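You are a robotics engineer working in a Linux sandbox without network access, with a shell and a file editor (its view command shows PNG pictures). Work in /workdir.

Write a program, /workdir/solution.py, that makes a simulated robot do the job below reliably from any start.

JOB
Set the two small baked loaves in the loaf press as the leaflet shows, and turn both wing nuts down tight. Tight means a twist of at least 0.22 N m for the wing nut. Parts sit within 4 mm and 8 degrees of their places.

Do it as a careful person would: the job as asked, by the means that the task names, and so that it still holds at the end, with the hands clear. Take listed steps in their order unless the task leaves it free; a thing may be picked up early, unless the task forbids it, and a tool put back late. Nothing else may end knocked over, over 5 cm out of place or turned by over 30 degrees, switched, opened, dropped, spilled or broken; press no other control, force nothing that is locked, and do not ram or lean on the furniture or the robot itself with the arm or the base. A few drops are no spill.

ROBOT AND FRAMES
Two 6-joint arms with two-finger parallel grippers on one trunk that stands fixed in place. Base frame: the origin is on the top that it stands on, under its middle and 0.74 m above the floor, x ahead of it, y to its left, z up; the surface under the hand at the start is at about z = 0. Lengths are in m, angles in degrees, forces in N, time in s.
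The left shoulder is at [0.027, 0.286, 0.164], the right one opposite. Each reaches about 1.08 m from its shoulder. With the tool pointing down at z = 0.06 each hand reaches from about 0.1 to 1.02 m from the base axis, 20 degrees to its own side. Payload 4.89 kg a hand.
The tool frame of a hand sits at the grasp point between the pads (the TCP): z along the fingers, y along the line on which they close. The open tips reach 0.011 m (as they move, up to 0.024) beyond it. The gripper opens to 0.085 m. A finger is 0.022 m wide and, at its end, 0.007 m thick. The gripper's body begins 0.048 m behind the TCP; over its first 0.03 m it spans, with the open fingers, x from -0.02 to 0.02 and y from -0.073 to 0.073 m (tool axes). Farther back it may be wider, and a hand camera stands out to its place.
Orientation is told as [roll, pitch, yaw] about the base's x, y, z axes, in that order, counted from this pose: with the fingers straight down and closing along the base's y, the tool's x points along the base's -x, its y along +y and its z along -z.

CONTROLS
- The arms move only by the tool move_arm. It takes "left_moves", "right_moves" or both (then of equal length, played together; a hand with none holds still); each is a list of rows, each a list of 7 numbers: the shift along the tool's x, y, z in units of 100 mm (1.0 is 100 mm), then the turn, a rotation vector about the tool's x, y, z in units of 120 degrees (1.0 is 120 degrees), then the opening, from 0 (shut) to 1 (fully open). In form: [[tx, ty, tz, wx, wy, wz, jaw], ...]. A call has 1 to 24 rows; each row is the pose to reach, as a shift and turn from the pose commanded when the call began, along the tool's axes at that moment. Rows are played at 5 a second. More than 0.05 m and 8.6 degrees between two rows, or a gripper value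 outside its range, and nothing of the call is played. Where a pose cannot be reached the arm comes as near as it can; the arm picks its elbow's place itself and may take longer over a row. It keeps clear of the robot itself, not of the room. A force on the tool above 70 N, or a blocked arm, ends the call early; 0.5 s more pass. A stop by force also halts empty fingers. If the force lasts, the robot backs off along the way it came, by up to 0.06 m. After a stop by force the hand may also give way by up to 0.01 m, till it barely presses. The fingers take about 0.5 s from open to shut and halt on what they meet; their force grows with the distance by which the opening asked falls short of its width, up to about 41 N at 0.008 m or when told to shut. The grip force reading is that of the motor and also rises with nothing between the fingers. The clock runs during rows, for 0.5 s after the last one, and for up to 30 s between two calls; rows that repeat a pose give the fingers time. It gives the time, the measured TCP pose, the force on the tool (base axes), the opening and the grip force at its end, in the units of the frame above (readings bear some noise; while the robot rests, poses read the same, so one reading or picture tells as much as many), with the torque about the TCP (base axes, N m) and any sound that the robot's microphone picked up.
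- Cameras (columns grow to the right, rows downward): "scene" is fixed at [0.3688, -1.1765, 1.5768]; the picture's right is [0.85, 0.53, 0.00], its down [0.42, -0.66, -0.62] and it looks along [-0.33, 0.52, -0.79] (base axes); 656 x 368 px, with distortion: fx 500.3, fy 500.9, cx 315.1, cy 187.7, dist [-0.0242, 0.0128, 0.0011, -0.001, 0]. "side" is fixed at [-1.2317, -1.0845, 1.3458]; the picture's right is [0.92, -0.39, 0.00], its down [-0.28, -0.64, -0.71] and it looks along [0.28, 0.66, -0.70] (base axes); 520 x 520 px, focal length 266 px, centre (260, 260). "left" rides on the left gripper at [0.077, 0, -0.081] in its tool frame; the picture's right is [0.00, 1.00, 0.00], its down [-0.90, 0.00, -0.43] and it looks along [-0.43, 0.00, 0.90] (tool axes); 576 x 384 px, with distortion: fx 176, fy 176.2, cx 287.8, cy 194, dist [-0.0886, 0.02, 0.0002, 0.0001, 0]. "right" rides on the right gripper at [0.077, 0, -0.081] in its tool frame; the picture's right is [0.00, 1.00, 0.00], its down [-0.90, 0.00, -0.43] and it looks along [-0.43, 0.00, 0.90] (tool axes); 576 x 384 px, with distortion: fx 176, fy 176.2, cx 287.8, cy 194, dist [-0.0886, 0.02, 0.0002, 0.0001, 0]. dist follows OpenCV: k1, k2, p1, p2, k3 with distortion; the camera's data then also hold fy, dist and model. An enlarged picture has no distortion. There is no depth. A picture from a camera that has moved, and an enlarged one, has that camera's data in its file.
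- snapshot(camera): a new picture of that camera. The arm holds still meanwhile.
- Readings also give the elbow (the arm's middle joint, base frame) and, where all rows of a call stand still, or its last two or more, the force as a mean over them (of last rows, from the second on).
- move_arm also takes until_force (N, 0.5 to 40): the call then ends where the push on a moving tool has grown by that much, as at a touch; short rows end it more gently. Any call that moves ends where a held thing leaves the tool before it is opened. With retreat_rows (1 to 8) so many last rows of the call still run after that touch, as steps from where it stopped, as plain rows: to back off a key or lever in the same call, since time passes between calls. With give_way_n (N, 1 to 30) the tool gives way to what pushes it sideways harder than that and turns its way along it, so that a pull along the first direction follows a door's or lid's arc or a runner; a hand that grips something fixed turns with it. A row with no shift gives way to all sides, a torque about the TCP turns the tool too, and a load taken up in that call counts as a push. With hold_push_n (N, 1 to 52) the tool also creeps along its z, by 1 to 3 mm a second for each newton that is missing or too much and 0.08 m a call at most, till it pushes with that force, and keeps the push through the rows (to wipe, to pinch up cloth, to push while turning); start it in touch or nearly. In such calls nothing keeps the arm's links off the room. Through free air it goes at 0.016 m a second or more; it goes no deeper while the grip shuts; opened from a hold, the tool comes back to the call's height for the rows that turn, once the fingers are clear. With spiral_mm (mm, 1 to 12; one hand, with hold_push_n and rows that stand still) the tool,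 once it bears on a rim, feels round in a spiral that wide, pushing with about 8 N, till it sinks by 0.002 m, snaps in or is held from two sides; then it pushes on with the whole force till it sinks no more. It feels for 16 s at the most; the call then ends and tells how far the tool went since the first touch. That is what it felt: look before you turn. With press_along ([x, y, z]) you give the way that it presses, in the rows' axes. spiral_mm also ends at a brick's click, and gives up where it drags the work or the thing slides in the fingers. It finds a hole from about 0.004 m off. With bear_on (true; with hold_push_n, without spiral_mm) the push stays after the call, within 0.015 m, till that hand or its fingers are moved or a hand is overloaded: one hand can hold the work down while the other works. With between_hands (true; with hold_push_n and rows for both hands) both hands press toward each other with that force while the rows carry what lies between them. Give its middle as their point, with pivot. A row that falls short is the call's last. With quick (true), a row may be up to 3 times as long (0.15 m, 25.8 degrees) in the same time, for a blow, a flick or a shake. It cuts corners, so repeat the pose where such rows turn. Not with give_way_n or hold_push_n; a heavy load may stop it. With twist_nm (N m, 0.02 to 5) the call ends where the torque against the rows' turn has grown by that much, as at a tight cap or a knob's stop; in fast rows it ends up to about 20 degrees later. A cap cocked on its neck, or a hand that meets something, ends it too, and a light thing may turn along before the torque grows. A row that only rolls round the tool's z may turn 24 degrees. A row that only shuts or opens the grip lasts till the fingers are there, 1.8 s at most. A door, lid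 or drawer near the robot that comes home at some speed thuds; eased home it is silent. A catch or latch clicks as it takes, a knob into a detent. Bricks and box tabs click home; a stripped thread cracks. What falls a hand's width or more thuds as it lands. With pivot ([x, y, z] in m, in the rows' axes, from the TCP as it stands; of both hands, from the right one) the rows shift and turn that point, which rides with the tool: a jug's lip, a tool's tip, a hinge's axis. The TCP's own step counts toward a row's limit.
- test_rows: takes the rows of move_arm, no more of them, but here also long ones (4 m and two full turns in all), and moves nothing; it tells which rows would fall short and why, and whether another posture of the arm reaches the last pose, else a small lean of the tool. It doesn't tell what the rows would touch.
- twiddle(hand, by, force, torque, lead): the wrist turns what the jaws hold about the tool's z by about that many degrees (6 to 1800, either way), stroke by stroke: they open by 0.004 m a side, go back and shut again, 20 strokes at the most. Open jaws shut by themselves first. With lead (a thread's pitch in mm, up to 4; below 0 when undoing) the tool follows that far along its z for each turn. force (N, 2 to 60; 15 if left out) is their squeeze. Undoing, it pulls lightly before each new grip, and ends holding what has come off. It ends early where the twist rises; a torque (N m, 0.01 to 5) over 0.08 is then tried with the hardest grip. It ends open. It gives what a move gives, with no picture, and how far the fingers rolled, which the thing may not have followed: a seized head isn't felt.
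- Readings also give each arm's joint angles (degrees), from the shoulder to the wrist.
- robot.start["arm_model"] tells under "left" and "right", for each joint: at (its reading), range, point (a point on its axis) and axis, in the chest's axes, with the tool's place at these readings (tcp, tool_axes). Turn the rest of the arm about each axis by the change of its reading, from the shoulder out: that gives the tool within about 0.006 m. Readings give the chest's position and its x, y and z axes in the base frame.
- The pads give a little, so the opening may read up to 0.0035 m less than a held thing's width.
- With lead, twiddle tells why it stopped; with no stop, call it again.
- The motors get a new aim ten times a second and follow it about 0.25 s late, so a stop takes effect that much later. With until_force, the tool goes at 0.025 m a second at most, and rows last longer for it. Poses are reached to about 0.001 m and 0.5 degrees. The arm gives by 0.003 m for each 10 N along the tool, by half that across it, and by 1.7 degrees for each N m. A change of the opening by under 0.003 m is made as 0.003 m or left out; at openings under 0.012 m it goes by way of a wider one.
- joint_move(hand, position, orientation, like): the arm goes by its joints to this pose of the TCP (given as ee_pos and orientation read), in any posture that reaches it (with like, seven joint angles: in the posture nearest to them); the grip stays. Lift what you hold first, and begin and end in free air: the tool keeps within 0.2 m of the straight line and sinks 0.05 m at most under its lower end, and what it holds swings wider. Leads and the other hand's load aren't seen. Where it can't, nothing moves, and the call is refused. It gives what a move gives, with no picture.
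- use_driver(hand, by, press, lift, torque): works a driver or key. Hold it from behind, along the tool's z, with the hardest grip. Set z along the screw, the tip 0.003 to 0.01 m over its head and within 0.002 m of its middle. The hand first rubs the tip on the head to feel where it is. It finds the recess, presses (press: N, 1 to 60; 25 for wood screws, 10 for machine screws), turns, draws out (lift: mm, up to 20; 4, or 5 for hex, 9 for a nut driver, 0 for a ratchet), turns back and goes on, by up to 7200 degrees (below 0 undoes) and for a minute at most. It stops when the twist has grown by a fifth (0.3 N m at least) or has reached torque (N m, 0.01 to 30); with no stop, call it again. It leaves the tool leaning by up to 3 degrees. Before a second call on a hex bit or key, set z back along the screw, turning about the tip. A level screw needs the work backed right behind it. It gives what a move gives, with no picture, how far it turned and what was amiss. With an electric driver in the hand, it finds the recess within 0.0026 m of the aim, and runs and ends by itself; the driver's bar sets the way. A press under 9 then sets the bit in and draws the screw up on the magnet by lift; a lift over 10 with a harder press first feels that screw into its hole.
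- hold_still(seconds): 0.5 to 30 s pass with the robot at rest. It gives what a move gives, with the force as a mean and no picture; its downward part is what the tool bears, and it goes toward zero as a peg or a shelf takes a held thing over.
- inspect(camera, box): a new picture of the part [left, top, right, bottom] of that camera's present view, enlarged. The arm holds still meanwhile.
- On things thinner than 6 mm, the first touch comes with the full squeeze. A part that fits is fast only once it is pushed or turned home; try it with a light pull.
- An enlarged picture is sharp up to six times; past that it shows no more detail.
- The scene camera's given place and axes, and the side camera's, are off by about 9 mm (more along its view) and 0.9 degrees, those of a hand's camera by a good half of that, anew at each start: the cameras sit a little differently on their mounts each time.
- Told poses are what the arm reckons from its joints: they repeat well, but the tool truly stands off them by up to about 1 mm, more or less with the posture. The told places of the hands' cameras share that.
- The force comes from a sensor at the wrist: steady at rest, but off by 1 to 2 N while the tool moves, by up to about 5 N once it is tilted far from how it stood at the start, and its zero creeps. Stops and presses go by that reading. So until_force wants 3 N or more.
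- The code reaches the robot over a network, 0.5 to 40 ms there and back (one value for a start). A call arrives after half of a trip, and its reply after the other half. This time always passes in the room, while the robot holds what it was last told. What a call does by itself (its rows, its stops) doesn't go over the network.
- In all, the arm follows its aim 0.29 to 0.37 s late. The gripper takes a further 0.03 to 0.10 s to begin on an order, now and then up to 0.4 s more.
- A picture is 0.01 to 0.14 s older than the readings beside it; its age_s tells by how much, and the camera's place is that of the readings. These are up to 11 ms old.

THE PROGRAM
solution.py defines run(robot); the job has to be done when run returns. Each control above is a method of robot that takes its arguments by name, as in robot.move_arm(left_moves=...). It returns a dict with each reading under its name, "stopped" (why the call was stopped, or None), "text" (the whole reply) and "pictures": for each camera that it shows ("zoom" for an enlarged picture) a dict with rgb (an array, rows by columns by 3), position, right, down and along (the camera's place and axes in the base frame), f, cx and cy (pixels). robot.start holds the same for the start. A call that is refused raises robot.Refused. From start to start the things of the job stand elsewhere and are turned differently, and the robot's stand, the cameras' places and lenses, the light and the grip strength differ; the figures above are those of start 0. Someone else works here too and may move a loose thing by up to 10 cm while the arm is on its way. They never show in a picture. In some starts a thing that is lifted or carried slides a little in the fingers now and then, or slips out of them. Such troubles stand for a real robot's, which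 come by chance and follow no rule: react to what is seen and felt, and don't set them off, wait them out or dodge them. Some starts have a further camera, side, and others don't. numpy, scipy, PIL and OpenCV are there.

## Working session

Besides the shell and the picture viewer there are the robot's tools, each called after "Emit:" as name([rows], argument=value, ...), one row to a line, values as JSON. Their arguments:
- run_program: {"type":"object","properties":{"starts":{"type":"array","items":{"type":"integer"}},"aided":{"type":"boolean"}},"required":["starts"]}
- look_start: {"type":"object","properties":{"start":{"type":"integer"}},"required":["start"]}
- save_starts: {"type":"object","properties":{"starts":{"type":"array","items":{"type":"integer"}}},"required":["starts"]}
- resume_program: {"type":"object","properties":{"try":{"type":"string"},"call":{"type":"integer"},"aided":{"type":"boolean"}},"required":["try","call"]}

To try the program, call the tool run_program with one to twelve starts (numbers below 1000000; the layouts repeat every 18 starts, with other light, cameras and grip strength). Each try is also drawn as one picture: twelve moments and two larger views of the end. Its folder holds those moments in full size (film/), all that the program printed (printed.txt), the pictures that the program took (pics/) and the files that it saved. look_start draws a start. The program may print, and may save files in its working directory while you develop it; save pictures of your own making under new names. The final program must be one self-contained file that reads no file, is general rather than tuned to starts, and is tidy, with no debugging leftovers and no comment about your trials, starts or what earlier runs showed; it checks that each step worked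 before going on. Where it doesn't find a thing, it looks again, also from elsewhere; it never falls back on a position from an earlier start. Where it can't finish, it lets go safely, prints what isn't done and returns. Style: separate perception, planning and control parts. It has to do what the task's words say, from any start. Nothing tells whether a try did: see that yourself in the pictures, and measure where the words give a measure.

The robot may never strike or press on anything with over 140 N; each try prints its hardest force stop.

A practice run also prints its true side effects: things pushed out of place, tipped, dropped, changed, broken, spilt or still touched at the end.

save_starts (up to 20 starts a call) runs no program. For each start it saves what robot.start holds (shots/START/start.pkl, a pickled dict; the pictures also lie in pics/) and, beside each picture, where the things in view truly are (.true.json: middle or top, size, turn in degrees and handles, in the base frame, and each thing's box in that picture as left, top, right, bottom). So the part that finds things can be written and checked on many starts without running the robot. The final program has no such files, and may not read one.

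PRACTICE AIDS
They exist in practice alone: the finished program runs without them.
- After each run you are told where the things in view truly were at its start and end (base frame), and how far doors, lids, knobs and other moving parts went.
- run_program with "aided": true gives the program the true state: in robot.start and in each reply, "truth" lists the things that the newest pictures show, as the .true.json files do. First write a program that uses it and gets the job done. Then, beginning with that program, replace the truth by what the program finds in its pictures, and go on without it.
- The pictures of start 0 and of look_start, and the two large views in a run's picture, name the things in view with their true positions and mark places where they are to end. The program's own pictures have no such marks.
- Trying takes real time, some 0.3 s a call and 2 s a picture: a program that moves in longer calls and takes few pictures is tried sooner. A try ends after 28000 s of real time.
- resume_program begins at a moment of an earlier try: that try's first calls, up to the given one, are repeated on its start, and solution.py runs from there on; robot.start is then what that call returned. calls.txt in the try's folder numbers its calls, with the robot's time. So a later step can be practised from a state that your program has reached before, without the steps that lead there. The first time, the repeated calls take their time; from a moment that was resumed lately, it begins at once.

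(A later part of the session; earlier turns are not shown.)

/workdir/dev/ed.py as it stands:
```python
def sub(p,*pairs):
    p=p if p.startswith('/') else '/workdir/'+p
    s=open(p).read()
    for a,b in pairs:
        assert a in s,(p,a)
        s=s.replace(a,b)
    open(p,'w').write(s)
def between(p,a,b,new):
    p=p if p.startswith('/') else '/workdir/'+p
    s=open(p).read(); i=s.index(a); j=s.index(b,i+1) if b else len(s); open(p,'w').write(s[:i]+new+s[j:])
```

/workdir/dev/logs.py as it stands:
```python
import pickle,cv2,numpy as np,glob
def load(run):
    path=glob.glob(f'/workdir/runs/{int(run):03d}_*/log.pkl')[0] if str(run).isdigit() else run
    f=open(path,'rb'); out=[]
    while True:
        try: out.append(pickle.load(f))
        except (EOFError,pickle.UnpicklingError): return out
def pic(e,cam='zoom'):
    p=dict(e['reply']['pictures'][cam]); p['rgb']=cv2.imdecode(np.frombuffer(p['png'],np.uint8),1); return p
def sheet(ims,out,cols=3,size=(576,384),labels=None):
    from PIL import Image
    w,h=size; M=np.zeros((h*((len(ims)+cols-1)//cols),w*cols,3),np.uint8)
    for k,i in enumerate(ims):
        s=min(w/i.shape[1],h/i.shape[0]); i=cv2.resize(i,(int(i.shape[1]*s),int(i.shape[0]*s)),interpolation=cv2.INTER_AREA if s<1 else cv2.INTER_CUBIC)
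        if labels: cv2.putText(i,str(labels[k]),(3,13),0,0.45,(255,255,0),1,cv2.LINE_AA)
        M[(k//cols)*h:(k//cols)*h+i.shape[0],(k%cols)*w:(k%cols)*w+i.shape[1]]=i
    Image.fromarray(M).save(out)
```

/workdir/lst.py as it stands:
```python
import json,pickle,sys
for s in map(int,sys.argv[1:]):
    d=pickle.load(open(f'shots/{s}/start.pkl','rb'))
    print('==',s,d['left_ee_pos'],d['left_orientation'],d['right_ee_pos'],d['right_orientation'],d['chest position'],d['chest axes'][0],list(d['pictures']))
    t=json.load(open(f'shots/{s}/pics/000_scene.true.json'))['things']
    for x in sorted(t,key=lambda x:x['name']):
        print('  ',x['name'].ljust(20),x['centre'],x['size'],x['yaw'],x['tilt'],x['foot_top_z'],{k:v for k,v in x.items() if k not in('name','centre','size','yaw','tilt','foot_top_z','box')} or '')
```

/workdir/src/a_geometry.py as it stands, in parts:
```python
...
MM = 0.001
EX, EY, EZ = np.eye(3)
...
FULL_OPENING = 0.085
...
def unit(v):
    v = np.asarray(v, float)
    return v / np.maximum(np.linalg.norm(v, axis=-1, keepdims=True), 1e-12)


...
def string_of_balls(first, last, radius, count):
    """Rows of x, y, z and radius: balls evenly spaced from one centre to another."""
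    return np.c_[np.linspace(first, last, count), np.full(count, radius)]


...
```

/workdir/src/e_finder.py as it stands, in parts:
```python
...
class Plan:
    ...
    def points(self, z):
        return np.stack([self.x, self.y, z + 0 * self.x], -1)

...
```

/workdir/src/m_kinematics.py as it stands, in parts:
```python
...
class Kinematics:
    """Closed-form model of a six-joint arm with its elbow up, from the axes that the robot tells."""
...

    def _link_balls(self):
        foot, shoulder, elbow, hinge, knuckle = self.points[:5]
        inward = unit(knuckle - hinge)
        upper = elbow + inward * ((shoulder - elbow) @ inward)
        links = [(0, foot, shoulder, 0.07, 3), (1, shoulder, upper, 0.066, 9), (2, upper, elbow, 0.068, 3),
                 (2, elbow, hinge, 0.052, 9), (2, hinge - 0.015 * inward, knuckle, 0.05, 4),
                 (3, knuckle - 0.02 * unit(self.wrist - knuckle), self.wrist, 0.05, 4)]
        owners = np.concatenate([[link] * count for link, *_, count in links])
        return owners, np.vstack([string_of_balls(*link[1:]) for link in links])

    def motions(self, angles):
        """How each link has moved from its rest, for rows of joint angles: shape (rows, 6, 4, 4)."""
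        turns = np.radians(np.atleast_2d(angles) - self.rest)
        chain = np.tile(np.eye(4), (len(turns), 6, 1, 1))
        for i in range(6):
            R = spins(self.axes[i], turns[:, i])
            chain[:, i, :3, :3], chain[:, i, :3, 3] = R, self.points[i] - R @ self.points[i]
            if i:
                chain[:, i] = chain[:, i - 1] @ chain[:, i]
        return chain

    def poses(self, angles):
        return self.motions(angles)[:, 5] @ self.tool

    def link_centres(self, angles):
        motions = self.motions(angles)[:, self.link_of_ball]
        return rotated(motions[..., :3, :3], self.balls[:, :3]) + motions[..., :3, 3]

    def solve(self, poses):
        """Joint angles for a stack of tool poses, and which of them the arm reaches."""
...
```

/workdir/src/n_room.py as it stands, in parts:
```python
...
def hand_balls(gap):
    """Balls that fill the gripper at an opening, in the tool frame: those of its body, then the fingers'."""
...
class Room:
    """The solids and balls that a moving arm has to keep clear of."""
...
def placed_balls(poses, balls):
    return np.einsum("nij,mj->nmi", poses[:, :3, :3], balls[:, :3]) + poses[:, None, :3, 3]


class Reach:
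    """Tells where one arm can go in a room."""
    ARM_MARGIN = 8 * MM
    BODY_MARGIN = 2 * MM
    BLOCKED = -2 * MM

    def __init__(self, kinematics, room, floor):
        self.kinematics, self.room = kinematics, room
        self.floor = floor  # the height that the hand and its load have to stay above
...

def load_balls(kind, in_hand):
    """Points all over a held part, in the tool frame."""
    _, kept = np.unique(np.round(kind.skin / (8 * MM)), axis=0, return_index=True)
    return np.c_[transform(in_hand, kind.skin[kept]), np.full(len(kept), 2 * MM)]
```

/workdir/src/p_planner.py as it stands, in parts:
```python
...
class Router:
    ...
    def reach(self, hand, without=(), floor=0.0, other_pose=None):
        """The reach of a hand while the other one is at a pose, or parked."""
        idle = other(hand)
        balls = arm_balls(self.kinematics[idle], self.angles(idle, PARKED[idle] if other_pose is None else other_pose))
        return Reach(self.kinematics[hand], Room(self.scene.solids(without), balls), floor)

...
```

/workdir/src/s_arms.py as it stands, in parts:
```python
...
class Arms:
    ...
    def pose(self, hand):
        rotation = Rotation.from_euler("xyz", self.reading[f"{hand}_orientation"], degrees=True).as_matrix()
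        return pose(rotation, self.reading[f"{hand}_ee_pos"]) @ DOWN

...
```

```bash
cd /workdir && cat src/c_shapes.py src/e_finder.py
```

```text
# ======================================================================================
# The parts of the loaf press. Each has its origin under its middle and x along its length.
# Their measures are in millimetres.
# ======================================================================================

STUD_X, SHOULDER_Z, STUD_TOP_Z = 125, 100, 136.5
SEAT_X, SEAT_Z = 52, 18


def block(length, width, bottom, top, x=0.0, y=0.0, inset=0.0):
    """Corners of a box given in millimetres."""
    dx, dy = length / 2 - inset, width / 2 - inset
    return MM * np.array(list(itertools.product((x - dx, x + dx), (y - dy, y + dy), (bottom + inset, top - inset))))


def ring(diameter, z, x=0.0, sides=32):
    """Points of a level circle given in millimetres."""
    a = np.arange(sides) * 2 * np.pi / sides
    return MM * np.c_[x + diameter / 2 * np.cos(a), diameter / 2 * np.sin(a), np.full(sides, z)]


def drum(diameter, bottom, top, x=0.0):
    return np.vstack([ring(diameter, bottom, x), ring(diameter, top, x)])


def rounded_oblong(length, width, radius, z):
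    """Points of a level rectangle with round corners given in millimetres."""
    return MM * np.array([(sx * (length / 2 - radius) + radius * np.cos(a), sy * (width / 2 - radius) + radius * np.sin(a), z)
                          for k, (sx, sy) in enumerate(((1, 1), (-1, 1), (-1, -1), (1, -1)))
                          for a in np.radians(90 * k + np.array([0, 30, 60, 90]))])


def tube_shape(diameter, bore, height, spacing):
    shape = Shape(spacing).add_solid(drum(diameter, 0, height))
    return shape.add_loop(ring(bore, height, sides=20), EZ).add_loop(ring(bore, 0, sides=20), -EZ)


def base_shape():
    shape = Shape(7 * MM).add_solid(block(290, 100, 0, 18, inset=3), 3 * MM, creases=False)
    for side in (-1, 1):
        x = side * STUD_X
        shape.add_solid(drum(15, 18, SHOULDER_Z, x))
        shape.add_solid(np.vstack([drum(7.8, SHOULDER_Z, STUD_TOP_Z - 2, x), ring(5.7, STUD_TOP_Z, x)]))
        for end in (-1, 1):
            shape.add_solid(block(3, 66, 17, 22, side * SEAT_X + end * 48.5))
            for y in (-31.5, 31.5):
                shape.add_solid(block(35, 3, 17, 22, side * SEAT_X + end * 29.5, y))
    return shape


def bar_shape():
    shape = Shape(5 * MM).add_solid(block(284, 32, 0, 14))
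    for x in (-STUD_X, STUD_X):
        shape.add_loop(ring(10, 14, x, 16), EZ).add_loop(ring(10, 0, x, 16), -EZ)
    return shape


def mould_shape():
    outer = np.vstack([rounded_oblong(91.5, 57.5, 6, z) for z in (0, 54)])
    return Shape(4 * MM).add_solid(outer).add_loop(rounded_oblong(86.7, 53.3, 3.5, 54), EZ)


def mould_walls():
    shape = Shape(1)
    for side in (-1, 1):
        shape.add_solid(block(88, 2, 0, 54, y=side * 27.7), edges=False).add_solid(block(2, 54, 0, 54, x=side * 44.6), edges=False)
    return shape


def plate_shape():
    shape = Shape(3 * MM).add_solid(block(83, 49, 0, 8, inset=1.7), 1.7 * MM, creases=False)
    return shape.add_solid(np.vstack([drum(16, 8, 25.4), ring(12, 29)]))


WING = [(7, 2.6), (18.7, 6.2), (21, 16.8), (20.6, 18.8), (19, 20.2), (14, 21.1), (12, 20.2), (7, 11.8)]


def nut_shape():
    shape = tube_shape(17, 8.7, 12, 1.5 * MM)
    for side in (-1, 1):
        shape.add_solid(MM * np.array([(side * x, y, z) for x, z in WING for y in (-1.85, 1.85)]))
    return shape


@functools.lru_cache(128)
def hand_shape(gap):
    """The fingers and the palm at an opening, as far as they can block the hand camera's sight."""
    y, z = gap / 2 / MM, finger_reach(gap) / MM
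    shape = Shape(1).add_solid(block(40, 60, -110, -48), edges=False)
    for side in (-1, 1):
        pieces = [block(23, 8, z - 38, z + 0.5, y=y + 3.8), block(16, 14, z - 42, z - 6, y=y + 7),
                  np.vstack([block(40, 16, z - 50, z - 37, y=y + 9), block(30, 14, z - 58, z - 44, y=y + 27),
                             block(40, 66, -92, -80, y=36)])]
        for corners in pieces:
            shape.add_solid(corners * [1, side, 1], edges=False)
    return shape


# ======================================================================================
# Perception: finding the board and the parts
# ======================================================================================

class Plan:
    """A level grid over a region (x from, x to, y from, y to), on which views can be laid together."""

    def __init__(self, region, step):
        self.step = step
        self.x, self.y = np.meshgrid(np.arange(*region[:2], step), np.arange(*region[2:], step))

    def points(self, z):
        return np.stack([self.x, self.y, z + 0 * self.x], -1)

    def material(self, views, name, z):
        """The mean likelihood of a material at a height, and how many views show each cell."""
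        total, count = np.zeros(self.x.shape, np.float32), np.zeros(self.x.shape, np.float32)
        for view in views:
            pixels = view.project(self.points(z))[0]
            shown = sample(view.open_pixels().astype(np.uint8), pixels) > 0
            total += shown * sample(view.material(name), pixels)
            count += shown
        return total / np.maximum(count, 1), count

    def stencil(self, shape, T, band):
        """A filter that takes the mean over a shape's footprint, less the mean over a band round it."""
        half = int((np.abs(transform(T, shape.corners)[:, :2]).max() + band) / self.step) + 2
        inside = np.zeros((2 * half + 1, 2 * half + 1), np.uint8)
        for piece in shape.pieces:
            outline = np.rint(8 * (transform(T, piece)[:, :2] / self.step + half)).astype(np.int32)
            cv2.fillConvexPoly(inside, cv2.convexHull(outline), 1, shift=3)
        around = band_round(inside, band / self.step)
        return (inside / inside.sum() - around / around.sum()).astype(np.float32)


def band_round(mask, width):
    gaps = cv2.distanceTransform(1 - mask, cv2.DIST_L2, 3)
    return (gaps > 0) & (gaps <= max(width, 1.5))


def board_hue(views):
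    """The hue of the green board as one camera shows it."""
    hues = np.vstack([view.hues()[view.filled][::23] for view in views])
    green = np.array(PLAIN_GREEN)
    for reach in (0.22, 0.15, 0.1, 0.1):
        near = np.linalg.norm(hues - green, axis=1) < reach
        if near.any():
            green = np.median(hues[near], 0)
    return green


def find_board(views, region):
    """The pose of the green board, with its y pointing away from the robot, or None."""
    plan = Plan(region, 3 * MM)
    height = 2 * BOARD_SOLID.half[2]
    green = ndimage.binary_opening(plan.material(views, "green", height)[0] > 0.6, iterations=3)
    if green.sum() * plan.step ** 2 < BOARD_SOLID.half[0] * BOARD_SOLID.half[1]:
        return None
    corners = cv2.boxPoints(cv2.minAreaRect(np.c_[plan.x[green], plan.y[green]].astype(np.float32))).astype(float)
    length = max(corners[1] - corners[0], corners[2] - corners[1], key=np.linalg.norm)
    guess = shift(*corners.mean(0)) @ turn(EZ, heading(length * -np.sign(length[1])))
    return fit_shape(BOARD_SHAPE, guess, views, 14 * MM, belief([0.02, 0.02, 1e-6], [1e-4, 1e-4, 3]), 0.8 * MM).pose


def find_leaflet(views, board):
    """The pose of the leaflet that stands behind the board."""
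    hold = belief([0.03, 0.03, 1e-6], [1e-4, 1e-4, 3])
    fits = [fit_shape(LEAFLET_SHAPE, board @ shift(x=along) @ LEAFLET_BEHIND_BOARD, views, 16 * MM, hold, 1 * MM)
            for along in (0, -0.025, 0.025)]
    return max(fits, key=lambda fit: fit.score).pose


class Ground:
    """The table top and the level slabs on it, on which parts come to rest."""

    def __init__(self, slabs):
        self.slabs = slabs

    def heights(self, points):
        heights = np.zeros(points.shape[:-1])
        for slab in self.slabs:
            local = np.abs((points - slab.frame[:3, 3]) @ slab.frame[:3, :3])
            over = (local[..., :2] < slab.half[:2]).all(-1)
            heights = np.where(over, np.maximum(heights, slab.frame[2, 3] + slab.half[2]), heights)
        return heights

    def resting(self, kind, T):
        """The poses in which a part may rest at a place: level, and leaning over a slab's edge."""
        middle, points = transform(T, kind.middle), transform(T, kind.skin)
        poses = [(moved(T, EZ * (self.heights(middle) - points[:, 2].min())), True)]
        for slab in self.slabs:
            local = transform(inverse(slab.frame), middle)[:2]
            side = np.argmax(np.abs(local) - slab.half[:2])
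            if abs(abs(local[side]) - slab.half[side]) < kind.radius:
                hinge = np.cross(EZ, slab.frame[:3, side] * np.sign(local[side]))
                leaning = [self._leaning(kind, T, middle, hinge, tilt) for tilt in range(3, 34, 2)]
                mismatch, leant = min(leaning, key=lambda entry: entry[0])
                if mismatch < 2.5 * MM:
                    poses.append((leant, False))
        return poses

    def _leaning(self, kind, T, middle, hinge, tilt):
        T = shift(*middle) @ turn(hinge, tilt) @ shift(*-middle) @ T
        points = transform(T, kind.skin)
        heights = self.heights(points)
        lifts, high = heights - points[:, 2], heights == heights.max()
        mismatch = abs(lifts[high].max() - lifts[~high].max()) if not high.all() else np.inf
        return mismatch, moved(T, EZ * lifts.max())


def colour_contrast(kind, T, views):
    """How much more of the part's material its silhouette holds than a band round it."""
    contrasts = []
    for view in views:
        pixels, depth = view.project(transform(T, kind.shape.corners))
        band = 4 * MM * view.f / depth.mean()
        low, high = (np.clip(end, 0, view.size).astype(int) for end in (pixels.min(0) - band, pixels.max(0) + band + 2))
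        if (high - low).min() > 4:
            window = np.s_[low[1]:high[1], low[0]:high[0]]
            inside, shown = view.silhouette(kind.shape, T, low, high - low), view.open_pixels()[window]
            likely = view.material(kind.material)[window]
            within, around = likely[shown & (inside > 0)], likely[shown & band_round(inside, band)]
            if len(around) > 20 and len(within) > 0.3 * inside.sum() > 0:
                contrasts.append(within.mean() - around.mean())
    return float(np.mean(contrasts)) if contrasts else 0.0


def resting_belief(T, level, rolls=False, spread=8 * MM):
    """What is known beforehand of a part that rests at about a pose."""
    hold = belief([spread, spread, 0.15 * MM], [0.15, 0.15, 20]) if level else belief([spread, spread, 4 * MM], [7, 7, 20])
    if rolls and level:
        axis = T[:3, 2]
        hold[3:, 3:] = belief(1, [0.7, 15, 20], pose(np.c_[unit(np.cross(axis, EZ)), axis, EZ]))[3:, 3:]
    return hold


def judged_fit(kind, guess, views, reach, hold):
    """A fit whose score also counts the colours within its silhouette."""
    fit = fit_shape(kind.shape, guess, views, reach, hold)
    if fit.score > 0:
        fit.score = 0.6 * fit.score + 0.4 * min(1.0, colour_contrast(kind, fit.pose, views) / 0.8)
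    return fit


class Finder:
    """Searches views for the parts of one kind: first by colour and footprint, then by their edges."""
    HOPELESS_SCORE, GOOD_SCORE, SURE_SCORE = 0.3, 0.45, 0.68
    LEAST_CONTRAST = 0.12

    def __init__(self, views, ground, region, taken):
        self.views, self.ground, self.region, self.taken = views, ground, region, list(taken)

    def find(self, kind, count):
        """Up to count parts that lie outside the taken solids, the surest first."""
        found = []
        for usual in (True, False):
            rests = [rest for rest in kind.rests if rest.usual == usual]
            if rests and len(found) < count:
                fits = [self._best_fit(kind, guesses) for guesses in self._places(kind, rests, count + 3)]
                for fit in sorted(fits, key=lambda fit: -fit.score):
                    thing = Thing(kind, fit.pose)
                    if len(found) < count and fit.score > self.GOOD_SCORE and self._free(thing.middle[None])[0]:
                        found.append(thing)
                        self.taken += thing.solids()
        return found

    def rough_pose(self, kind):
        """Where the colours alone put an upright part, or None."""
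        places = self._places(kind, kind.rests[:1], 1)
        return self.ground.resting(kind, places[0][0][1])[0][0] if places else None

    def _free(self, points):
        return np.min([solid.distances(points) for solid in self.taken] + [np.ones(len(points))], 0) > 4 * MM

    def _places(self, kind, rests, most):
        """For each of the likeliest places, the (rest, pose) guesses that suit the colours there."""
        plan = Plan(self.region, 3 * MM if kind.radius > 0.04 else 1.5 * MM)
        guesses, responses = [], []
        for rest in rests:
            height = np.ptp(transform(rest.tip, kind.shape.pieces[0])[:, 2])
            levels = self.ground.heights(plan.points(0)) + rest.raised + 0.7 * height
            likely = plan.material(self.views, kind.material, levels)[0]
            for yaw in np.arange(0, max(rest.period, 1), kind.yaw_step):
                guesses.append((rest, kind.lying(rest, yaw)))
                responses.append(cv2.filter2D(likely, -1, plan.stencil(kind.shape, guesses[-1][1], 8 * MM)))
        responses = np.array(responses) * self._free(plan.points(levels).reshape(-1, 3)).reshape(levels.shape)
        places = []
        while len(places) < most and responses.max() > self.LEAST_CONTRAST:
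            peak = np.unravel_index(responses.max(0).argmax(), levels.shape)
            gaps = np.hypot(plan.x - plan.x[peak], plan.y - plan.y[peak])
            near = gaps < 8 * MM
            local, x, y = responses[:, near], plan.x[near], plan.y[near]
            order = np.argsort(-local.max(1))[:3 if kind.radius > 0.04 else None]
            places.append([(guesses[k][0], shift(x[local[k].argmax()], y[local[k].argmax()]) @ guesses[k][1]) for k in order])
            responses[:, gaps < min(1.2 * kind.radius, 0.05)] = 0
        return places

    def _best_fit(self, kind, guesses):
        """The best fit from the guesses at one place; a doubtful one is tried again from all round it."""
        place = guesses[0][1][:3, 3]
        views = [view for view in self.views if view.covers(view.project(place)[0])] or self.views
        tried = sorted(((self._rested_fit(kind, rest, guess, views), rest, guess) for rest, guess in guesses),
                       key=lambda entry: entry[0].score)
        best = tried[-1][0]
        for _, rest, guess in {id(entry[1]): entry for entry in tried}.values():
            for way in ring(16, 0, sides=6):
                if self.HOPELESS_SCORE < best.score < self.SURE_SCORE:
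                    best = max(best, self._rested_fit(kind, rest, moved(guess, way), views), key=lambda fit: fit.score)
        return best

    def _rested_fit(self, kind, rest, guess, views):
        fits = [judged_fit(kind, moved(T, EZ * rest.raised), views, 6 * MM, resting_belief(T, level, rest.rolls))
                for T, level in self.ground.resting(kind, guess)]
        return max(fits, key=lambda fit: fit.score)
```

```bash
cd /workdir && cat /tmp/c.py; echo ------; cat /tmp/d.py; echo -----; cat dev/e8.py dev/e9.py; cat dev/sv.py
```

```text
exec(open('/workdir/dev/fl.py').read())
B,OK=pickle.load(open('/tmp/bound.pkl','rb'))
st=pickle.load(open('shots/3/start.pkl','rb')); K=Kinematics(st['arm_model']['left'],pose(np.array(st['chest axes']).T,st['chest position']))
foot,sh,el,hi,kn,fl=K.points; inw=unit(kn-hi); up=el+inw*((sh-el)@inw); w=K.wrist; d=unit(w-kn); ua=unit(up-sh); fa=unit(hi-el); T=K.tool
tp=lambda *p:transform(T,np.array(p)*MM)
segs={'post':(-1,foot*[1,1,0],foot-EZ*.1),'shl':(0,foot-EZ*.1,foot+EZ*.02),'shx':(1,sh-inw*.1,sh+inw*.02),'upper':(1,sh,sh+ua*.4),'elx':(2,el+inw*.02,el+inw*.14),'fore':(2,el+fa*.01,el+fa*.39),
 'w1':(3,hi-inw*.02,hi+inw*.12),'w2':(4,kn-d*.01,kn+d*.11),'w2b':(4,w+EZ*.02,w-EZ*.06),'w3':(5,w-EZ*.06,w-EZ*.1),'grip':(5,tp(0,0,-140),tp(0,0,-80)),'cam':(5,tp(77,0,-90),tp(77,0,-100)),
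 'tipL':(5,tp(0,46,-20),tp(0,46,8)),'tipR':(5,tp(0,-46,-20),tp(0,-46,8)),'knL':(5,tp(0,62,-80),tp(0,62,-45)),'knR':(5,tp(0,-62,-80),tp(0,-62,-45)),'mast':(-1,0*EZ,1.2*EZ)}
def pts(Q,s):
    l,a,b=segs[s]; P=np.linspace(a,b,int(np.linalg.norm(a-b)/.01)+2)
    if l<0: return np.tile(P,(len(Q),1,1))
    M=K.motions(Q)[:,l]; return np.einsum('nij,mj->nmi',M[:,:3,:3],P)+M[:,None,:3,3]
def dist(Q,a,b): return np.linalg.norm(pts(Q,a)[:,:,None]-pts(Q,b)[:,None],axis=-1).min((1,2))
left=np.ones(len(B),bool); D={}
for a,b in itertools.combinations(segs,2):
    if abs(segs[a][0]-segs[b][0])>1 and np.ptp(dist(OK,a,b))>0.04: 
        o=dist(OK,a,b); D[a,b]=(np.sort(o)[1],dist(B,a,b))
for _ in range(16):
    k=max(D,key=lambda k:((D[k][1]<D[k][0]+.005)&left).sum()); m,x=D[k]; hit=(x<m)&left
    print(k,round(m,4),hit.sum(),np.percentile(np.r_[x[hit],m],[5,50,95])*1e3); left&=~hit
print(left.sum()); print(B[left][:8])
print(K.poses(B[left])[:8,:3,3]*1e3)
------
exec(open('/tmp/c.py').read().split('left=np.ones')[0])
R=dict(post=.07,shl=.06,shx=.06,upper=.05,elx=.055,fore=.038,w1=.04,w2=.04,w2b=.04,w3=.04,grip=.038,cam=.02,tipL=.008,tipR=.008,knL=.012,knR=.012)
pairs=[(a,b) for a,b in itertools.combinations(R,2) if abs(segs[a][0]-segs[b][0])>1 and np.ptp(dist(OK,a,b))>0.04]
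DO=np.array([dist(OK,*p)-R[p[0]]-R[p[1]] for p in pairs]).T*1e3; DB=np.array([dist(B,*p)-R[p[0]]-R[p[1]] for p in pairs]).T*1e3
e=np.arange(-10,100,5); print(e)
import collections
for k,c in collections.Counter(DB.argmin(1)).most_common(14):
    print(pairs[k],c); print('  bad',np.histogram(DB[DB.argmin(1)==k,k],e)[0]); print('  ok ',np.histogram(DO[DO.argmin(1)==k,k],e)[0])
for q in ([-8.7,-44.4,149.6,91.9,99.4,147.1],[17,-25.3,159.1,144.7,101.1,45.8]):
    d=np.array([dist(np.array([q]),*p)[0]-R[p[0]]-R[p[1]] for p in pairs]); print([(pairs[k],round(d[k]*1e3)) for k in d.argsort()[:4]])
-----
def run(robot):
    import pickle,time
    job=Job(robot); arms=job.arms; rng=np.random.default_rng(int(abs(robot.start['left_ee_pos'][0])*1e4)); out=[]
    for h in HANDS: job.mover.floor=0.2; job.mover.park(h)
    hand='left'; K=job.planner.router.kinematics[hand]; t0=time.time()
    job.mover.travel(hand,shift(0.42,0.3,0.25)@DOWN); q0=job.planner.router.angles(hand,arms.aim[hand])
    while time.time()-t0<200:
        yaw=rng.uniform(-180,180); lean=rng.choice([0,15,30,45,60,75])*rng.choice([1,1,-.5]); way=rng.uniform(0,360)
        R=turn(EZ,way)@turn(EY,lean)@turn(EZ,yaw-way)@DOWN
        T=moved(R,[rng.uniform(0.1,0.36),rng.uniform(-0.1,0.55),rng.uniform(0.03,0.25)])
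        q,ok=K.solve(T[None])
        if not ok[0] or q[0,2]<125: continue
        q=q[0]; qm=np.r_[q0[:3],q[3]-(q[2]-q0[2])+0*(q[1]-q0[1]),q[4:]]
        Q=np.vstack([np.linspace(q0,q,13)[1:]])
        P=K.poses(Q)
        try: r=robot.test_rows(left_moves=[arms._row(hand,A) for A in P])
        except robot.Refused as e: print(e); continue
        out.append((Q,P,r['text'],{k:v for k,v in r.items() if k not in('text','pictures')}))
    pickle.dump((robot.start['arm_model'],out),open('probe.pkl','wb')); print(len(out)); print([o[2] for o in out if 'body' in o[2]][:2]); print(out[0][2:])
def run(robot):
    np.set_printoptions(precision=2,suppress=True,linewidth=200)
    arms=Arms(robot); hand='left'; arms.set_jaws(hand,0.056); T=arms.aim[hand]
    T=pose(T[:3,:3],[0.2497,0.1412,T[2,3]+0.006]); arms.play({hand:[T@turn(EZ,-a) for a in range(8,91,8)]+[T@turn(EZ,-90)]}); arms.set_jaws(hand,0.021); a0=arms.angles(hand)[6]
    for k in range(30):
        arms.play({hand:[arms.aim[hand]@turn(EZ,a) for a in (2,4,6)]}); t=[arms.torque(hand)[2]]; snd=[(kk,v) for kk,v in arms.reading.items() if 'sound' in kk or 'hear' in kk or 'micro' in kk]
        for i in range(3): arms.rest(); t.append(arms.torque(hand)[2])
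        print(round(a0-arms.angles(hand)[6],1),np.array(t),arms.force(hand),round(arms.gap(hand)*1e3,1),arms.squeeze(hand),snd or '',end='\n')
        if k%4==3:
            r=robot.inspect(camera=hand,box=[200,150,380,300]); print([(t['name'][-4:],t['yaw']) for t in r['truth'] if ('nut' in t['name'] and t['centre'][1]>0.1) or 'base' in t['name']])
exec(open('/workdir/dev/dv.py').read())
import json,time
def truth_of(start):
    out={}
    for c in ('scene','left','right','side'):
        try:
            for t in json.load(open(f'/workdir/shots/{start%18}/pics/000_{c}.true.json'))['things']: out[(t['name'],round(t['centre'][0],2),round(t['centre'][1],2))]=t
        except FileNotFoundError: pass
    return list(out.values())
class FakeRobot: pass
def load_views(path):
    L=load(path); r=FakeRobot(); st=dict(L[0]['reply']); st['pictures']={c:pic(L[0],c) for c in st['pictures']}; r.start=st
    arms=Arms(r); C={h:HandCamera(arms,h) for h in HANDS}; out=[]
    for s in shots(L):
        if s['hand'] not in HANDS: continue
        p=s['pic']; c=C[s['hand']]; tool=pose(c._told_axes(p)@c.told_axes.T,s['ee'][:3,3])
        v=View(p['rgb'],p['f'],(p['cx']-.5,p['cy']-.5),tool,c.mount); v.gap,v.hand,v.tag,v.n=s['gap'],s['hand'],s['tag'],s['n']; v.blockers=[(hand_shape(v.gap),tool)]; out.append(v)
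    return out,C,L
def survey_of(start):
    V,C,L=load_views(glob.glob(f'/workdir/runs/008_start{start}/log.pkl')[0])
    S=[v for v in V if v.tag=='survey']; sv=[]
    for k in range(0,len(S),4):
        w=stitched(S[k:k+4]); w.hand=S[k].hand; w.blockers=S[k].blockers; sv.append(w)
    return sv,[v for v in V if v.tag=='cal'],C
STARTS=[18,19,20,21,22,23,24,25,26,30,31,33]
def top(view,z=0.012,res=1e-3,ext=(0.03,0.66,-0.48,0.54)):
    X,Y=np.meshgrid(np.arange(ext[1],ext[0],-res),np.arange(ext[3],ext[2],-res),indexing='ij')
    px=view.project(np.stack([X,Y,X*0+z],-1))[0]; im=sample(view.rgb,px); im[~view.covers(px)]=0; return im
```

```bash
cd /workdir && python3 - <<'E'
import pickle,numpy as np
np.set_printoptions(precision=4,suppress=True)
s=pickle.load(open('shots/0/start.pkl','rb'))
for h in ('left','right'):
    m=s['arm_model'][h]
    for k,v in m.items(): print(h,k,np.array(v) if k!='x' else '')
print(s['chest position'])
E
python3 lst.py 5 7
```

```text
left at [13.81  4.25  0.   89.06 93.35 89.9  13.86]
left range [[-170.  170.]
 [ -95.  112.]
 [   0.    0.]
 [   2.  164.]
 [ -66.  273.]
 [-170.  170.]
 [-175.  175.]]
left point [[0.06   0.42   0.    ]
 [0.0271 0.286  0.    ]
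 [0.0271 0.286  0.    ]
 [0.0889 0.4057 0.4239]
 [0.4689 0.3123 0.4013]
 [0.4386 0.189  0.4013]
 [0.5358 0.1649 0.3014]]
left axis [[ 0.      0.     -1.    ]
 [ 0.2387  0.9711  0.    ]
 [ 0.      0.      0.    ]
 [ 0.2387  0.9711  0.    ]
 [-0.2387 -0.9711  0.    ]
 [ 0.9711 -0.2387  0.0009]
 [-0.0005  0.0019  1.    ]]
left slides [False False False False False False False]
left tcp [0.5359 0.1646 0.1593]
left tool_axes [[-1.     -0.0009 -0.0005]
 [-0.0009  1.     -0.0019]
 [ 0.0005 -0.0019 -1.    ]]
right at [ -1.41  13.21   0.    87.06 100.29  90.03  -1.44]
right range [[-170.  170.]
 [ -95.  112.]
 [   0.    0.]
 [   2.  164.]
 [ -66.  273.]
 [-170.  170.]
 [-175.  175.]]
right point [[ 0.06   -0.42    0.    ]
 [ 0.0634 -0.282   0.    ]
 [ 0.0634 -0.282   0.    ]
 [ 0.1573 -0.4154  0.4138]
 [ 0.5429 -0.4249  0.3439]
 [ 0.546  -0.2979  0.3439]
 [ 0.646  -0.3004  0.244 ]]
right axis [[ 0.      0.      1.    ]
 [ 0.0246  0.9997  0.    ]
 [ 0.      0.      0.    ]
 [ 0.0246  0.9997  0.    ]
 [-0.0246 -0.9997  0.    ]
 [-0.9997  0.0246 -0.0004]
 [ 0.0004 -0.0006 -1.    ]]
right slides [False False False False False False False]
right tcp [ 0.6461 -0.3005  0.1019]
right tool_axes [[-1.     -0.0006 -0.0004]
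 [-0.0006  1.     -0.0006]
 [ 0.0004 -0.0006 -1.    ]]
[-0.0002, -0.0, 0.1639]
== 5 [0.5863, 0.3505, 0.3241] [0.0, 0.0, 0.0] [0.514, -0.2229, 0.2911] [0.0, 0.1, -0.1] [-0.0001, 0.0, 0.1641] [1.0, 0.0, 0.0] ['scene', 'right', 'left', 'side']
   black washer         [0.411, 0.232, 0.022] [0.024, 0.024, 0.004] -90.0 0 [0.02, 0.024] 
   black washer         [0.411, 0.177, 0.022] [0.024, 0.024, 0.004] -90.0 0 [0.02, 0.024] 
   loaf press leaflet   [0.575, 0.095, 0.133] [0.42, 0.193, 0.265] -90.0 0 [0.0, 0.265] 
   press bar            [0.338, 0.092, 0.019] [0.284, 0.032, 0.014] -90.0 0 [0.012, 0.026] 
   press base           [0.237, 0.091, 0.08] [0.29, 0.1, 0.137] -90.0 0 [0.012, 0.149] 
   press mould          [0.478, 0.376, 0.035] [0.092, 0.058, 0.054] -82.0 15 [0.0, 0.07] 
   press mould          [0.307, 0.409, 0.039] [0.092, 0.058, 0.054] 47.0 0 [0.012, 0.066] 
   pressing plate       [0.415, -0.063, 0.027] [0.083, 0.049, 0.029] -90.0 0 [0.012, 0.041] 
   pressing plate       [0.47, -0.21, 0.025] [0.083, 0.049, 0.029] 147.0 13 [0.0, 0.05] 
   small baked loaf     [0.316, -0.206, 0.032] [0.082, 0.048, 0.04] 128.0 0 [0.012, 0.052] 
   small baked loaf     [0.197, -0.159, 0.032] [0.082, 0.048, 0.04] 127.0 0 [0.012, 0.052] 
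   wing nut             [0.411, 0.112, 0.023] [0.042, 0.017, 0.021] -90.0 0 [0.012, 0.033] 
   wing nut             [0.329, -0.084, 0.021] [0.042, 0.017, 0.021] -65.0 90 [0.012, 0.029] 
   wooden spacer        [0.176, 0.465, 0.015] [0.032, 0.032, 0.03] 7.0 90 [-0.006, 0.036] 
   wooden spacer        [0.134, 0.308, 0.015] [0.032, 0.032, 0.03] 10.0 0 [0.0, 0.03] 
== 7 [0.5554, 0.0772, 0.288] [-0.1, -0.1, 0.0] [0.4525, -0.3316, 0.3159] [0.1, 0.1, 0.0] [0.0001, 0.0002, 0.164] [1.0, 0.0004, 0.0] ['scene', 'right', 'left', 'side']
   black washer         [0.37, 0.135, 0.022] [0.024, 0.024, 0.004] -90.0 0 [0.02, 0.024] 
   black washer         [0.37, 0.08, 0.022] [0.024, 0.024, 0.004] -90.0 0 [0.02, 0.024] 
   green board          [0.265, -0.005, 0.013] [0.68, 0.31, 0.025] -90.0 0 [0.0, 0.025] 
   loaf press leaflet   [0.525, -0.005, 0.133] [0.42, 0.193, 0.265] -90.0 0 [0.0, 0.265] 
   press bar            [0.297, -0.005, 0.019] [0.284, 0.032, 0.014] -90.0 0 [0.012, 0.026] 
   press base           [0.195, -0.005, 0.08] [0.29, 0.1, 0.137] -90.0 0 [0.012, 0.149] 
   press mould          [0.406, 0.327, 0.039] [0.092, 0.058, 0.054] 90.0 0 [0.012, 0.066] 
   press mould          [0.258, 0.228, 0.039] [0.092, 0.058, 0.054] -66.0 0 [0.012, 0.066] 
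   pressing plate       [0.373, -0.16, 0.027] [0.083, 0.049, 0.029] -90.0 0 [0.012, 0.041] 
   pressing plate       [0.462, -0.289, 0.021] [0.083, 0.049, 0.029] -144.0 8 [0.0, 0.042] 
   small baked loaf     [0.35, -0.326, 0.032] [0.082, 0.048, 0.04] 64.0 0 [0.012, 0.052] 
   small baked loaf     [0.145, -0.243, 0.032] [0.082, 0.048, 0.04] 137.0 0 [0.012, 0.052] 
   wing nut             [0.37, 0.015, 0.023] [0.042, 0.017, 0.021] -90.0 0 [0.012, 0.033] 
   wing nut             [0.37, -0.061, 0.023] [0.042, 0.017, 0.021] -90.0 0 [0.012, 0.033] 
   wooden spacer        [0.152, 0.334, 0.027] [0.032, 0.032, 0.03] -136.0 0 [0.012, 0.042] 
   wooden spacer        [0.093, 0.092, 0.02] [0.032, 0.032, 0.03] -85.0 26 [-0.001, 0.042] 
```

```bash
cd /workdir && ls runs; cat runs/014*/printed.txt | cut -c1-150; grep -n "stroke\|tighten" runs/011_start0/notes.txt | cut -c1-170 | head -40
```

```text
002_start10
003_start10
004_start7
005_start7
006_start7
007_start0
007_start3
007_start6
008_start18
008_start19
008_start20
008_start21
008_start22
008_start23
008_start24
008_start25
008_start26
008_start30
008_start31
008_start33
009_start0
009_start6
009_start7
010_start0
010_start1
010_start6
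011_start0
011_start1
011_start6
012_start0
012_start1
012_start3
012_start6
013_start0
014_start0
5.9 [-0.02 -0.02 -0.02 -0.02] [ 0.4 -0.7 -0.3] 20.8 0.1 
12.2 [-0.02 -0.01 -0.01 -0.02] [ 0.7 -1.2  0.6] 20.8 0.1 
18.2 [-0.02 -0.02 -0.02 -0.02] [ 0.7 -1.2  0.2] 20.8 0.1 
24.1 [-0.02 -0.02 -0.02 -0.02] [ 0.7 -0.5 -0.1] 20.8 0.0 
[('base', -90.0), (' nut', -120.0)]
29.9 [-0.01 -0.01 -0.01 -0.01] [ 0.7 -0.9 -0.4] 20.8 0.1 
35.9 [-0.02 -0.03 -0.02 -0.02] [ 1.1 -0.2  0.5] 20.8 0.1 
41.9 [0.1  0.07 0.06 0.05] [ 1.3 -1.5  0.5] 21.6 2.4 
48.1 [0.16 0.11 0.09 0.08] [ 1.2 -0.5  0.4] 21.9 3.7 
[('base', -90.0), (' nut', -130.0)]
53.7 [0.22 0.17 0.14 0.11] [ 0.9 -1.1  0.8] 22.4 4.3 
59.7 [0.35 0.27 0.25 0.24] [ 0.9 -0.8  0.7] 20.0 10.2 
65.6 [0.49 0.38 0.3  0.29] [ 1.4 -0.6  0.3] 20.5 11.4 
71.8 [ 0.49  0.48 -0.02 -0.02] [ 0.8 -0.8  0.4] 21.9 0.1 
[('base', -90.0), (' nut', -159.0)]
77.5 [0.38 0.09 0.09 0.1 ] [ 1.1 -1.2 -0.8] 21.9 2.6 
82.7 [0.76 0.7  0.67 0.62] [ 1.  -1.5  0.8] 22.7 20.1 
88.6 [0.9  0.77 0.63 0.6 ] [ 1.3 -2.2 -0.2] 22.7 18.8 
94.7 [1.09 0.91 0.71 0.65] [ 1.3 -2.2  1.3] 23.2 21.3 
[('base', -90.0), (' nut', -174.0)]
100.6 [1.   0.86 0.72 0.68] [ 2.5 -3.8  0.1] 24.0 20.1 
106.6 [1.02 0.87 0.8  0.78] [ 5.5 -3.5 -0.2] 24.8 21.2 
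112.3 [0.98 0.85 0.79 0.76] [ 3.4 -4.5  0. ] 25.1 21.5 
118.4 [0.93 0.81 0.75 0.8 ] [ 3.3 -7.3  2.4] 25.1 21.1 
[('base', -100.0), (' nut', 165.0)]
124.2 [0.87 0.79 0.75 0.72] [ 2.5 -6.9  1.5] 25.1 19.8 
130.3 [1.   0.93 0.83 0.74] [ 2.1 -7.1  2.4] 24.8 19.4 
136.8 [0.58 0.57 0.56 0.55] [-0.5 -6.9  3.8] 23.2 16.8 
143.4 [0.08 0.06 0.06 0.06] [ 0.6 -0.4  0.5] 21.9 2.4 
[('base', -127.0), (' nut', 134.0)]
147.8 [0.83 0.77 0.78 0.7 ] [ 0.2 -2.3  1. ] 23.5 22.0 
153.9 [1.09 0.96 0.88 0.78] [-0.5 -6.   0.6] 23.2 20.8 
160.5 [0.54 0.52 0.5  0.48] [0.6 1.3 0.2] 25.7 21.2 
166.5 [0.56 0.53 0.52 0.52] [ 3.8  3.  -0.1] 26.5 22.6 
[('base', -134.0), (' nut', 124.0)]
172.6 [0.58 0.54 0.54 0.5 ] [5.7 5.8 0.1] 27.3 26.2 
178.6 [0.46 0.45 0.46 0.44] [ 8.   3.3 -0.1] 28.1 25.4 
207:  602 #416 stroke 0 90 None tw 0.05 F [0.1 0.  3.3] [-4.1 -1.7  6.5] z 166.4 gap 42.1
208:  610 #420 stroke 1 0 None tw 0.03 F [-3.1  0.8  2.1] [-2.7  4.   6.9] z 163.8 gap 42.1
209:  620 #424 stroke 2 0 None tw 0.02 F [ 0.9 -0.4  0.7] [1.6 5.  0.4] z 162.3 gap 42.1
210:  628 #428 stroke 3 0 None tw 0.03 F [-2.7 -2.5  0.4] [2.5 3.5 1. ] z 162.3 gap 42.1
211:  637 #432 stroke 4 0 None tw 0.03 F [ 1.1 -0.8  0. ] [2.4 5.7 0.5] z 161.6 gap 42.1
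212:  646 #436 stroke 5 0 None tw 0.02 F [-2.4 -2.9  0.7] [2.  5.7 0.5] z 161.0 gap 42.1
213:  655 #440 stroke 6 0 None tw 0.02 F [-3.5  1.1  0.6] [1.4 3.8 0.7] z 160.3 gap 42.1
214:  664 #444 stroke 7 0 None tw 0.03 F [0.7 0.  0.7] [2.2 4.2 0.4] z 159.5 gap 42.1
215:  677 #449 stroke 8 0 None tw 0.02 F [-0.6  2.4  1.2] [-2.4  2.6  0.3] z 158.9 gap 42.1
216:  690 #454 stroke 9 0 None tw 0.03 F [ 0.  -1.  -0.4] [0.7 0.2 1.4] z 158.3 gap 42.1
217:  702 #459 stroke 10 0 None tw 0.02 F [ 0.8 -1.5  0. ] [1.7 4.3 0.2] z 157.4 gap 42.1
218:  715 #464 stroke 11 0 None tw 0.03 F [ 2.2 -1.   0.5] [1.2 4.  1.1] z 157.3 gap 42.1
219:  725 #468 stroke 12 0 stopped in row 15 (left hand): tw -0.02 F [ 0.6 -0.5 -0.2] [ 1.4 -0.7 -0.1] z 157.5 gap 42.1
220:  726 #470 tighten 148.5 148.4 tw 0.05 [ 1.2 -1.4  0.3] gap 42.1 None
221:  728 #472 tighten 147.1 146.9 tw 0.06 [ 1.1 -1.   0.2] gap 42.1 None
222:  730 #474 tighten 145.7 145.4 tw 0.05 [0.9 0.  1.3] gap 42.1 None
223:  732 #476 tighten 144.1 143.9 tw 0.04 [ 1.6 -1.3  0.7] gap 42.1 None
224:  734 #478 tighten 142.7 142.4 tw 0.08 [ 1.7 -1.7  0. ] gap 42.1 None
225:  736 #480 tighten 141.2 140.9 tw 0.11 [ 1.1 -1.8  0.4] gap 42.1 None
226:  738 #482 tighten 139.7 139.4 tw 0.13 [ 2.  -2.3  0.2] gap 42.1 None
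227:  739 #484 tighten 138.3 137.9 tw 0.09 [ 1.1 -1.2  0.4] gap 42.1 None
228:  741 #486 tighten 136.7 136.4 tw 0.1 [ 1.3 -1.7  0.6] gap 42.1 None
229:  743 #488 tighten 135.4 134.9 tw 0.25 [ 1.6 -0.8  0.3] gap 42.1 None
230:  745 #490 tighten 133.6 133.4 tw 0.05 [ 1.3 -1.4  0.3] gap 42.1 None
231:  747 #492 tighten 132.3 131.9 tw 0.24 [ 1.7 -0.7  0.5] gap 42.1 None
232:  749 #494 tighten 130.7 130.4 tw 0.21 [ 0.2 -0.6  1. ] gap 42.1 None
233:  750 #496 tighten 129.3 128.9 tw 0.17 [ 1.2 -0.4  0.3] gap 42.1 None
```

```bash
cd /workdir && python3 - <<'E'
exec(open('dev/ed.py').read())
between('src/m_kinematics.py','    def _link_balls(self):','    def motions(','''    def _link_balls(self):
        foot, shoulder, elbow, hinge, knuckle = self.points[:5]
        inward = unit(knuckle - hinge)
        upper = elbow + inward * ((shoulder - elbow) @ inward)
        links = [(0, foot - 0.1 * EZ, foot + 0.02 * EZ, 0.06, 4),
                 (1, shoulder - 0.1 * inward, shoulder + 0.02 * inward, 0.06, 4), (1, shoulder, upper, 0.05, 12),
                 (2, elbow + 0.02 * inward, elbow + 0.14 * inward, 0.055, 4), (2, elbow, hinge, 0.038, 13),
                 (3, hinge - 0.02 * inward, knuckle, 0.04, 5), (4, knuckle, self.wrist, 0.04, 4)]
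        owners = np.concatenate([[link] * count for link, *_, count in links])
        return owners, np.vstack([string_of_balls(*link[1:]) for link in links])

''')
between('src/n_room.py','class Reach:','def load_balls','''def ball_gaps(centres, radii, other_centres, other_radii):
    """Row by row, the least distance between two sets of balls."""
    squares = (centres ** 2).sum(-1)[:, :, None] + (other_centres ** 2).sum(-1)[:, None] - 2 * centres @ other_centres.swapaxes(1, 2)
    return (np.sqrt(np.abs(squares)) - radii[:, None] - other_radii).min((1, 2))


@functools.lru_cache(1)
def open_hand_balls():
    """A few balls that fill the fully open hand: those of the gripper, then those of the wrist behind it."""
    body, fingers = hand_balls(FULL_OPENING)
    balls = np.vstack([body, fingers[fingers[:, 3] > 5 * MM]])
    return balls[balls[:, 2] > -0.14], balls[balls[:, 2] <= -0.14]


class Reach:
    """Tells where one arm can go in a room."""
    ARM_MARGIN, BODY_MARGIN = 16 * MM, 2 * MM
    SELF_MARGIN = 26 * MM  # the robot will not bring its own parts any nearer to each other
    BLOCKED = -2 * MM

    def __init__(self, kinematics, room, floor):
        self.kinematics, self.room = kinematics, room
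        self.floor = floor  # the height that the hand and its load have to stay above

    def check(self, poses, gap, load=None):
        """Joint angles and clearances of a stack of tool poses; the clearance is -1 where out of reach."""
        angles, reached = self.kinematics.solve(poses)
        clearance = np.where(reached, Room.FAR, -1.0)
        body, fingers = hand_balls(round(gap, 3))
        for balls in (fingers, body + [0, 0, 0, self.BODY_MARGIN], load):
            alive = clearance > self.BLOCKED
            if balls is not None and alive.any():
                gaps = self.room.clearance(placed_balls(poses[alive], balls), balls[:, 3], self.floor)
                clearance[alive] = np.minimum(clearance[alive], gaps)
        alive = clearance > self.BLOCKED
        if alive.any():
            clearance[alive] = np.minimum(clearance[alive], self._arm_clearance(angles[alive], poses[alive], load))
        return angles, clearance

    def _arm_clearance(self, angles, poses, load):
        """How far the arm's links stay from the room, from each other and from the hand and its load."""
        arm = self.kinematics
        link, centres, radii = arm.link_of_ball, arm.link_centres(angles), arm.balls[:, 3]
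        gripper, wrist = open_hand_balls()
        pairs = [(placed_balls(poses, gripper), gripper[:, 3] + self.SELF_MARGIN, link < 4),
                 (placed_balls(poses, wrist), wrist[:, 3] + self.SELF_MARGIN, link < 2),
                 (centres[:, link > 2], radii[link > 2] + self.SELF_MARGIN + 8 * MM, link < 2)]
        if load is not None:
            pairs.append((placed_balls(poses, load[::4]), load[::4, 3] + self.ARM_MARGIN, link < 4))
        gaps = [ball_gaps(places, sizes, centres[:, near], radii[near]) for places, sizes, near in pairs]
        return np.min(gaps + [self.room.clearance(centres[:, link > 0], radii[link > 0] + self.ARM_MARGIN)], 0)


def arm_balls(kinematics, angles):
    """Balls that the other arm has to keep out of, in the base frame."""
    hand = np.vstack(open_hand_balls())
    centres = np.vstack([kinematics.link_centres(angles)[0], placed_balls(kinematics.poses(angles), hand)[0]])
    return np.c_[centres, np.r_[kinematics.balls[:, 3], hand[:, 3]] + Reach.SELF_MARGIN]


''')
E
cat > /tmp/g.py <<'E'
exec(open('/workdir/dev/fl.py').read())
B,OK=pickle.load(open('/tmp/bound.pkl','rb'))
st=pickle.load(open('shots/3/start.pkl','rb')); K=Kinematics(st['arm_model']['left'],pose(np.array(st['chest axes']).T,st['chest position']))
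Room.FAR=.1
R=Reach(K,Room([],[]),0)
e=np.arange(-30,45,5); print(e)
for Q in (B,OK):
    c=R._arm_clearance(Q,K.poses(Q),None)*1e3; print(np.histogram(c,e)[0],len(Q))
c=R._arm_clearance(B,K.poses(B),None)*1e3
np.set_printoptions(precision=0,suppress=True)
print(np.c_[B,K.poses(B)[:,:3,3]*1e3,c][c>12][:25])
E
python3 /tmp/g.py
```

```text
[-30 -25 -20 -15 -10  -5   0   5  10  15  20  25  30  35  40]
[ 66 145 197 210 227 207  94  48  40  31  31  34  27  25] 1489
[  9   7  18  35  87 189 293 391 353 309 289 263 266 290] 6005
[[  79.    9.  133.  187.  134.   42.  188.  -69.  230.   25.]
 [  57.    9.  147.   96.  138.    6.  172.  331.   58.   18.]
 [ -12.   -9.  150.   87.   58.  166.  184.  179.   78.   15.]
 [ -20.  -41.  137.   75.   69.  158.  248.  253.  195.   41.]
 [ -26.  -32.  156.  107.   74.  165.  266.  299.   57.   13.]
 [ -44.  -53.  143.  103.   84.  -59.  318.  448.  212.   50.]
 [ -45.  -55.  145.  106.  112.  -38.  233.  533.  222.   34.]
 [ -23.  -24.  137.   85.  102.  169.  246.  407.  144.   48.]
 [ -28.  -21.  131.   76.   85.  155.  276.  359.  173.   50.]
 [  39.   -4.  125.   60.  109. -135.  141.  281.  187.   45.]
 [ -67.  -59.  134.   75.   90.  -66.  228.  472.  245.   15.]
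 [ -46.  -55.  142.   79.   61. -104.  321.  328.  206.   12.]
 [  59.   -1.  138.   93.  135. -103.  200.  257.  111.   25.]
 [ -48.  -57.  135.   84.   86.  -72.  272.  430.  242.   35.]
 [ -82.  -13.  142.   92.   83.  115.  240.  539.   78.   25.]
 [ -68.  -54.  136.   82.   90.  -99.  238.  501.  224.   19.]
 [  80.    7.  129.  153.  115.  -10.  115.  -62.  121.   39.]
 [ -53.  -42.  143.   86.   70.  138.  314.  397.  156.   43.]
 [ -74.  -60.  142.   83.   90.  -11.  223.  500.  186.   23.]
 [ -70.  -56.  142.   80.   76.  -20.  278.  462.  187.   25.]
 [  75.    9.  134.   88.  133.  123.  145.  218.   89.   21.]
 [  24.    7.  140.   77.  133. -143.  196.  393.  105.   27.]
 [ -31.  -39.  153.  121.  117.  153.  258.  510.  133.   40.]
 [  76.    3.  133.  109.  128.   15.  144.  133.   94.   31.]
 [ -46.  -53.  149.  120.   75.  -14.  367.  455.  207.   50.]]
```

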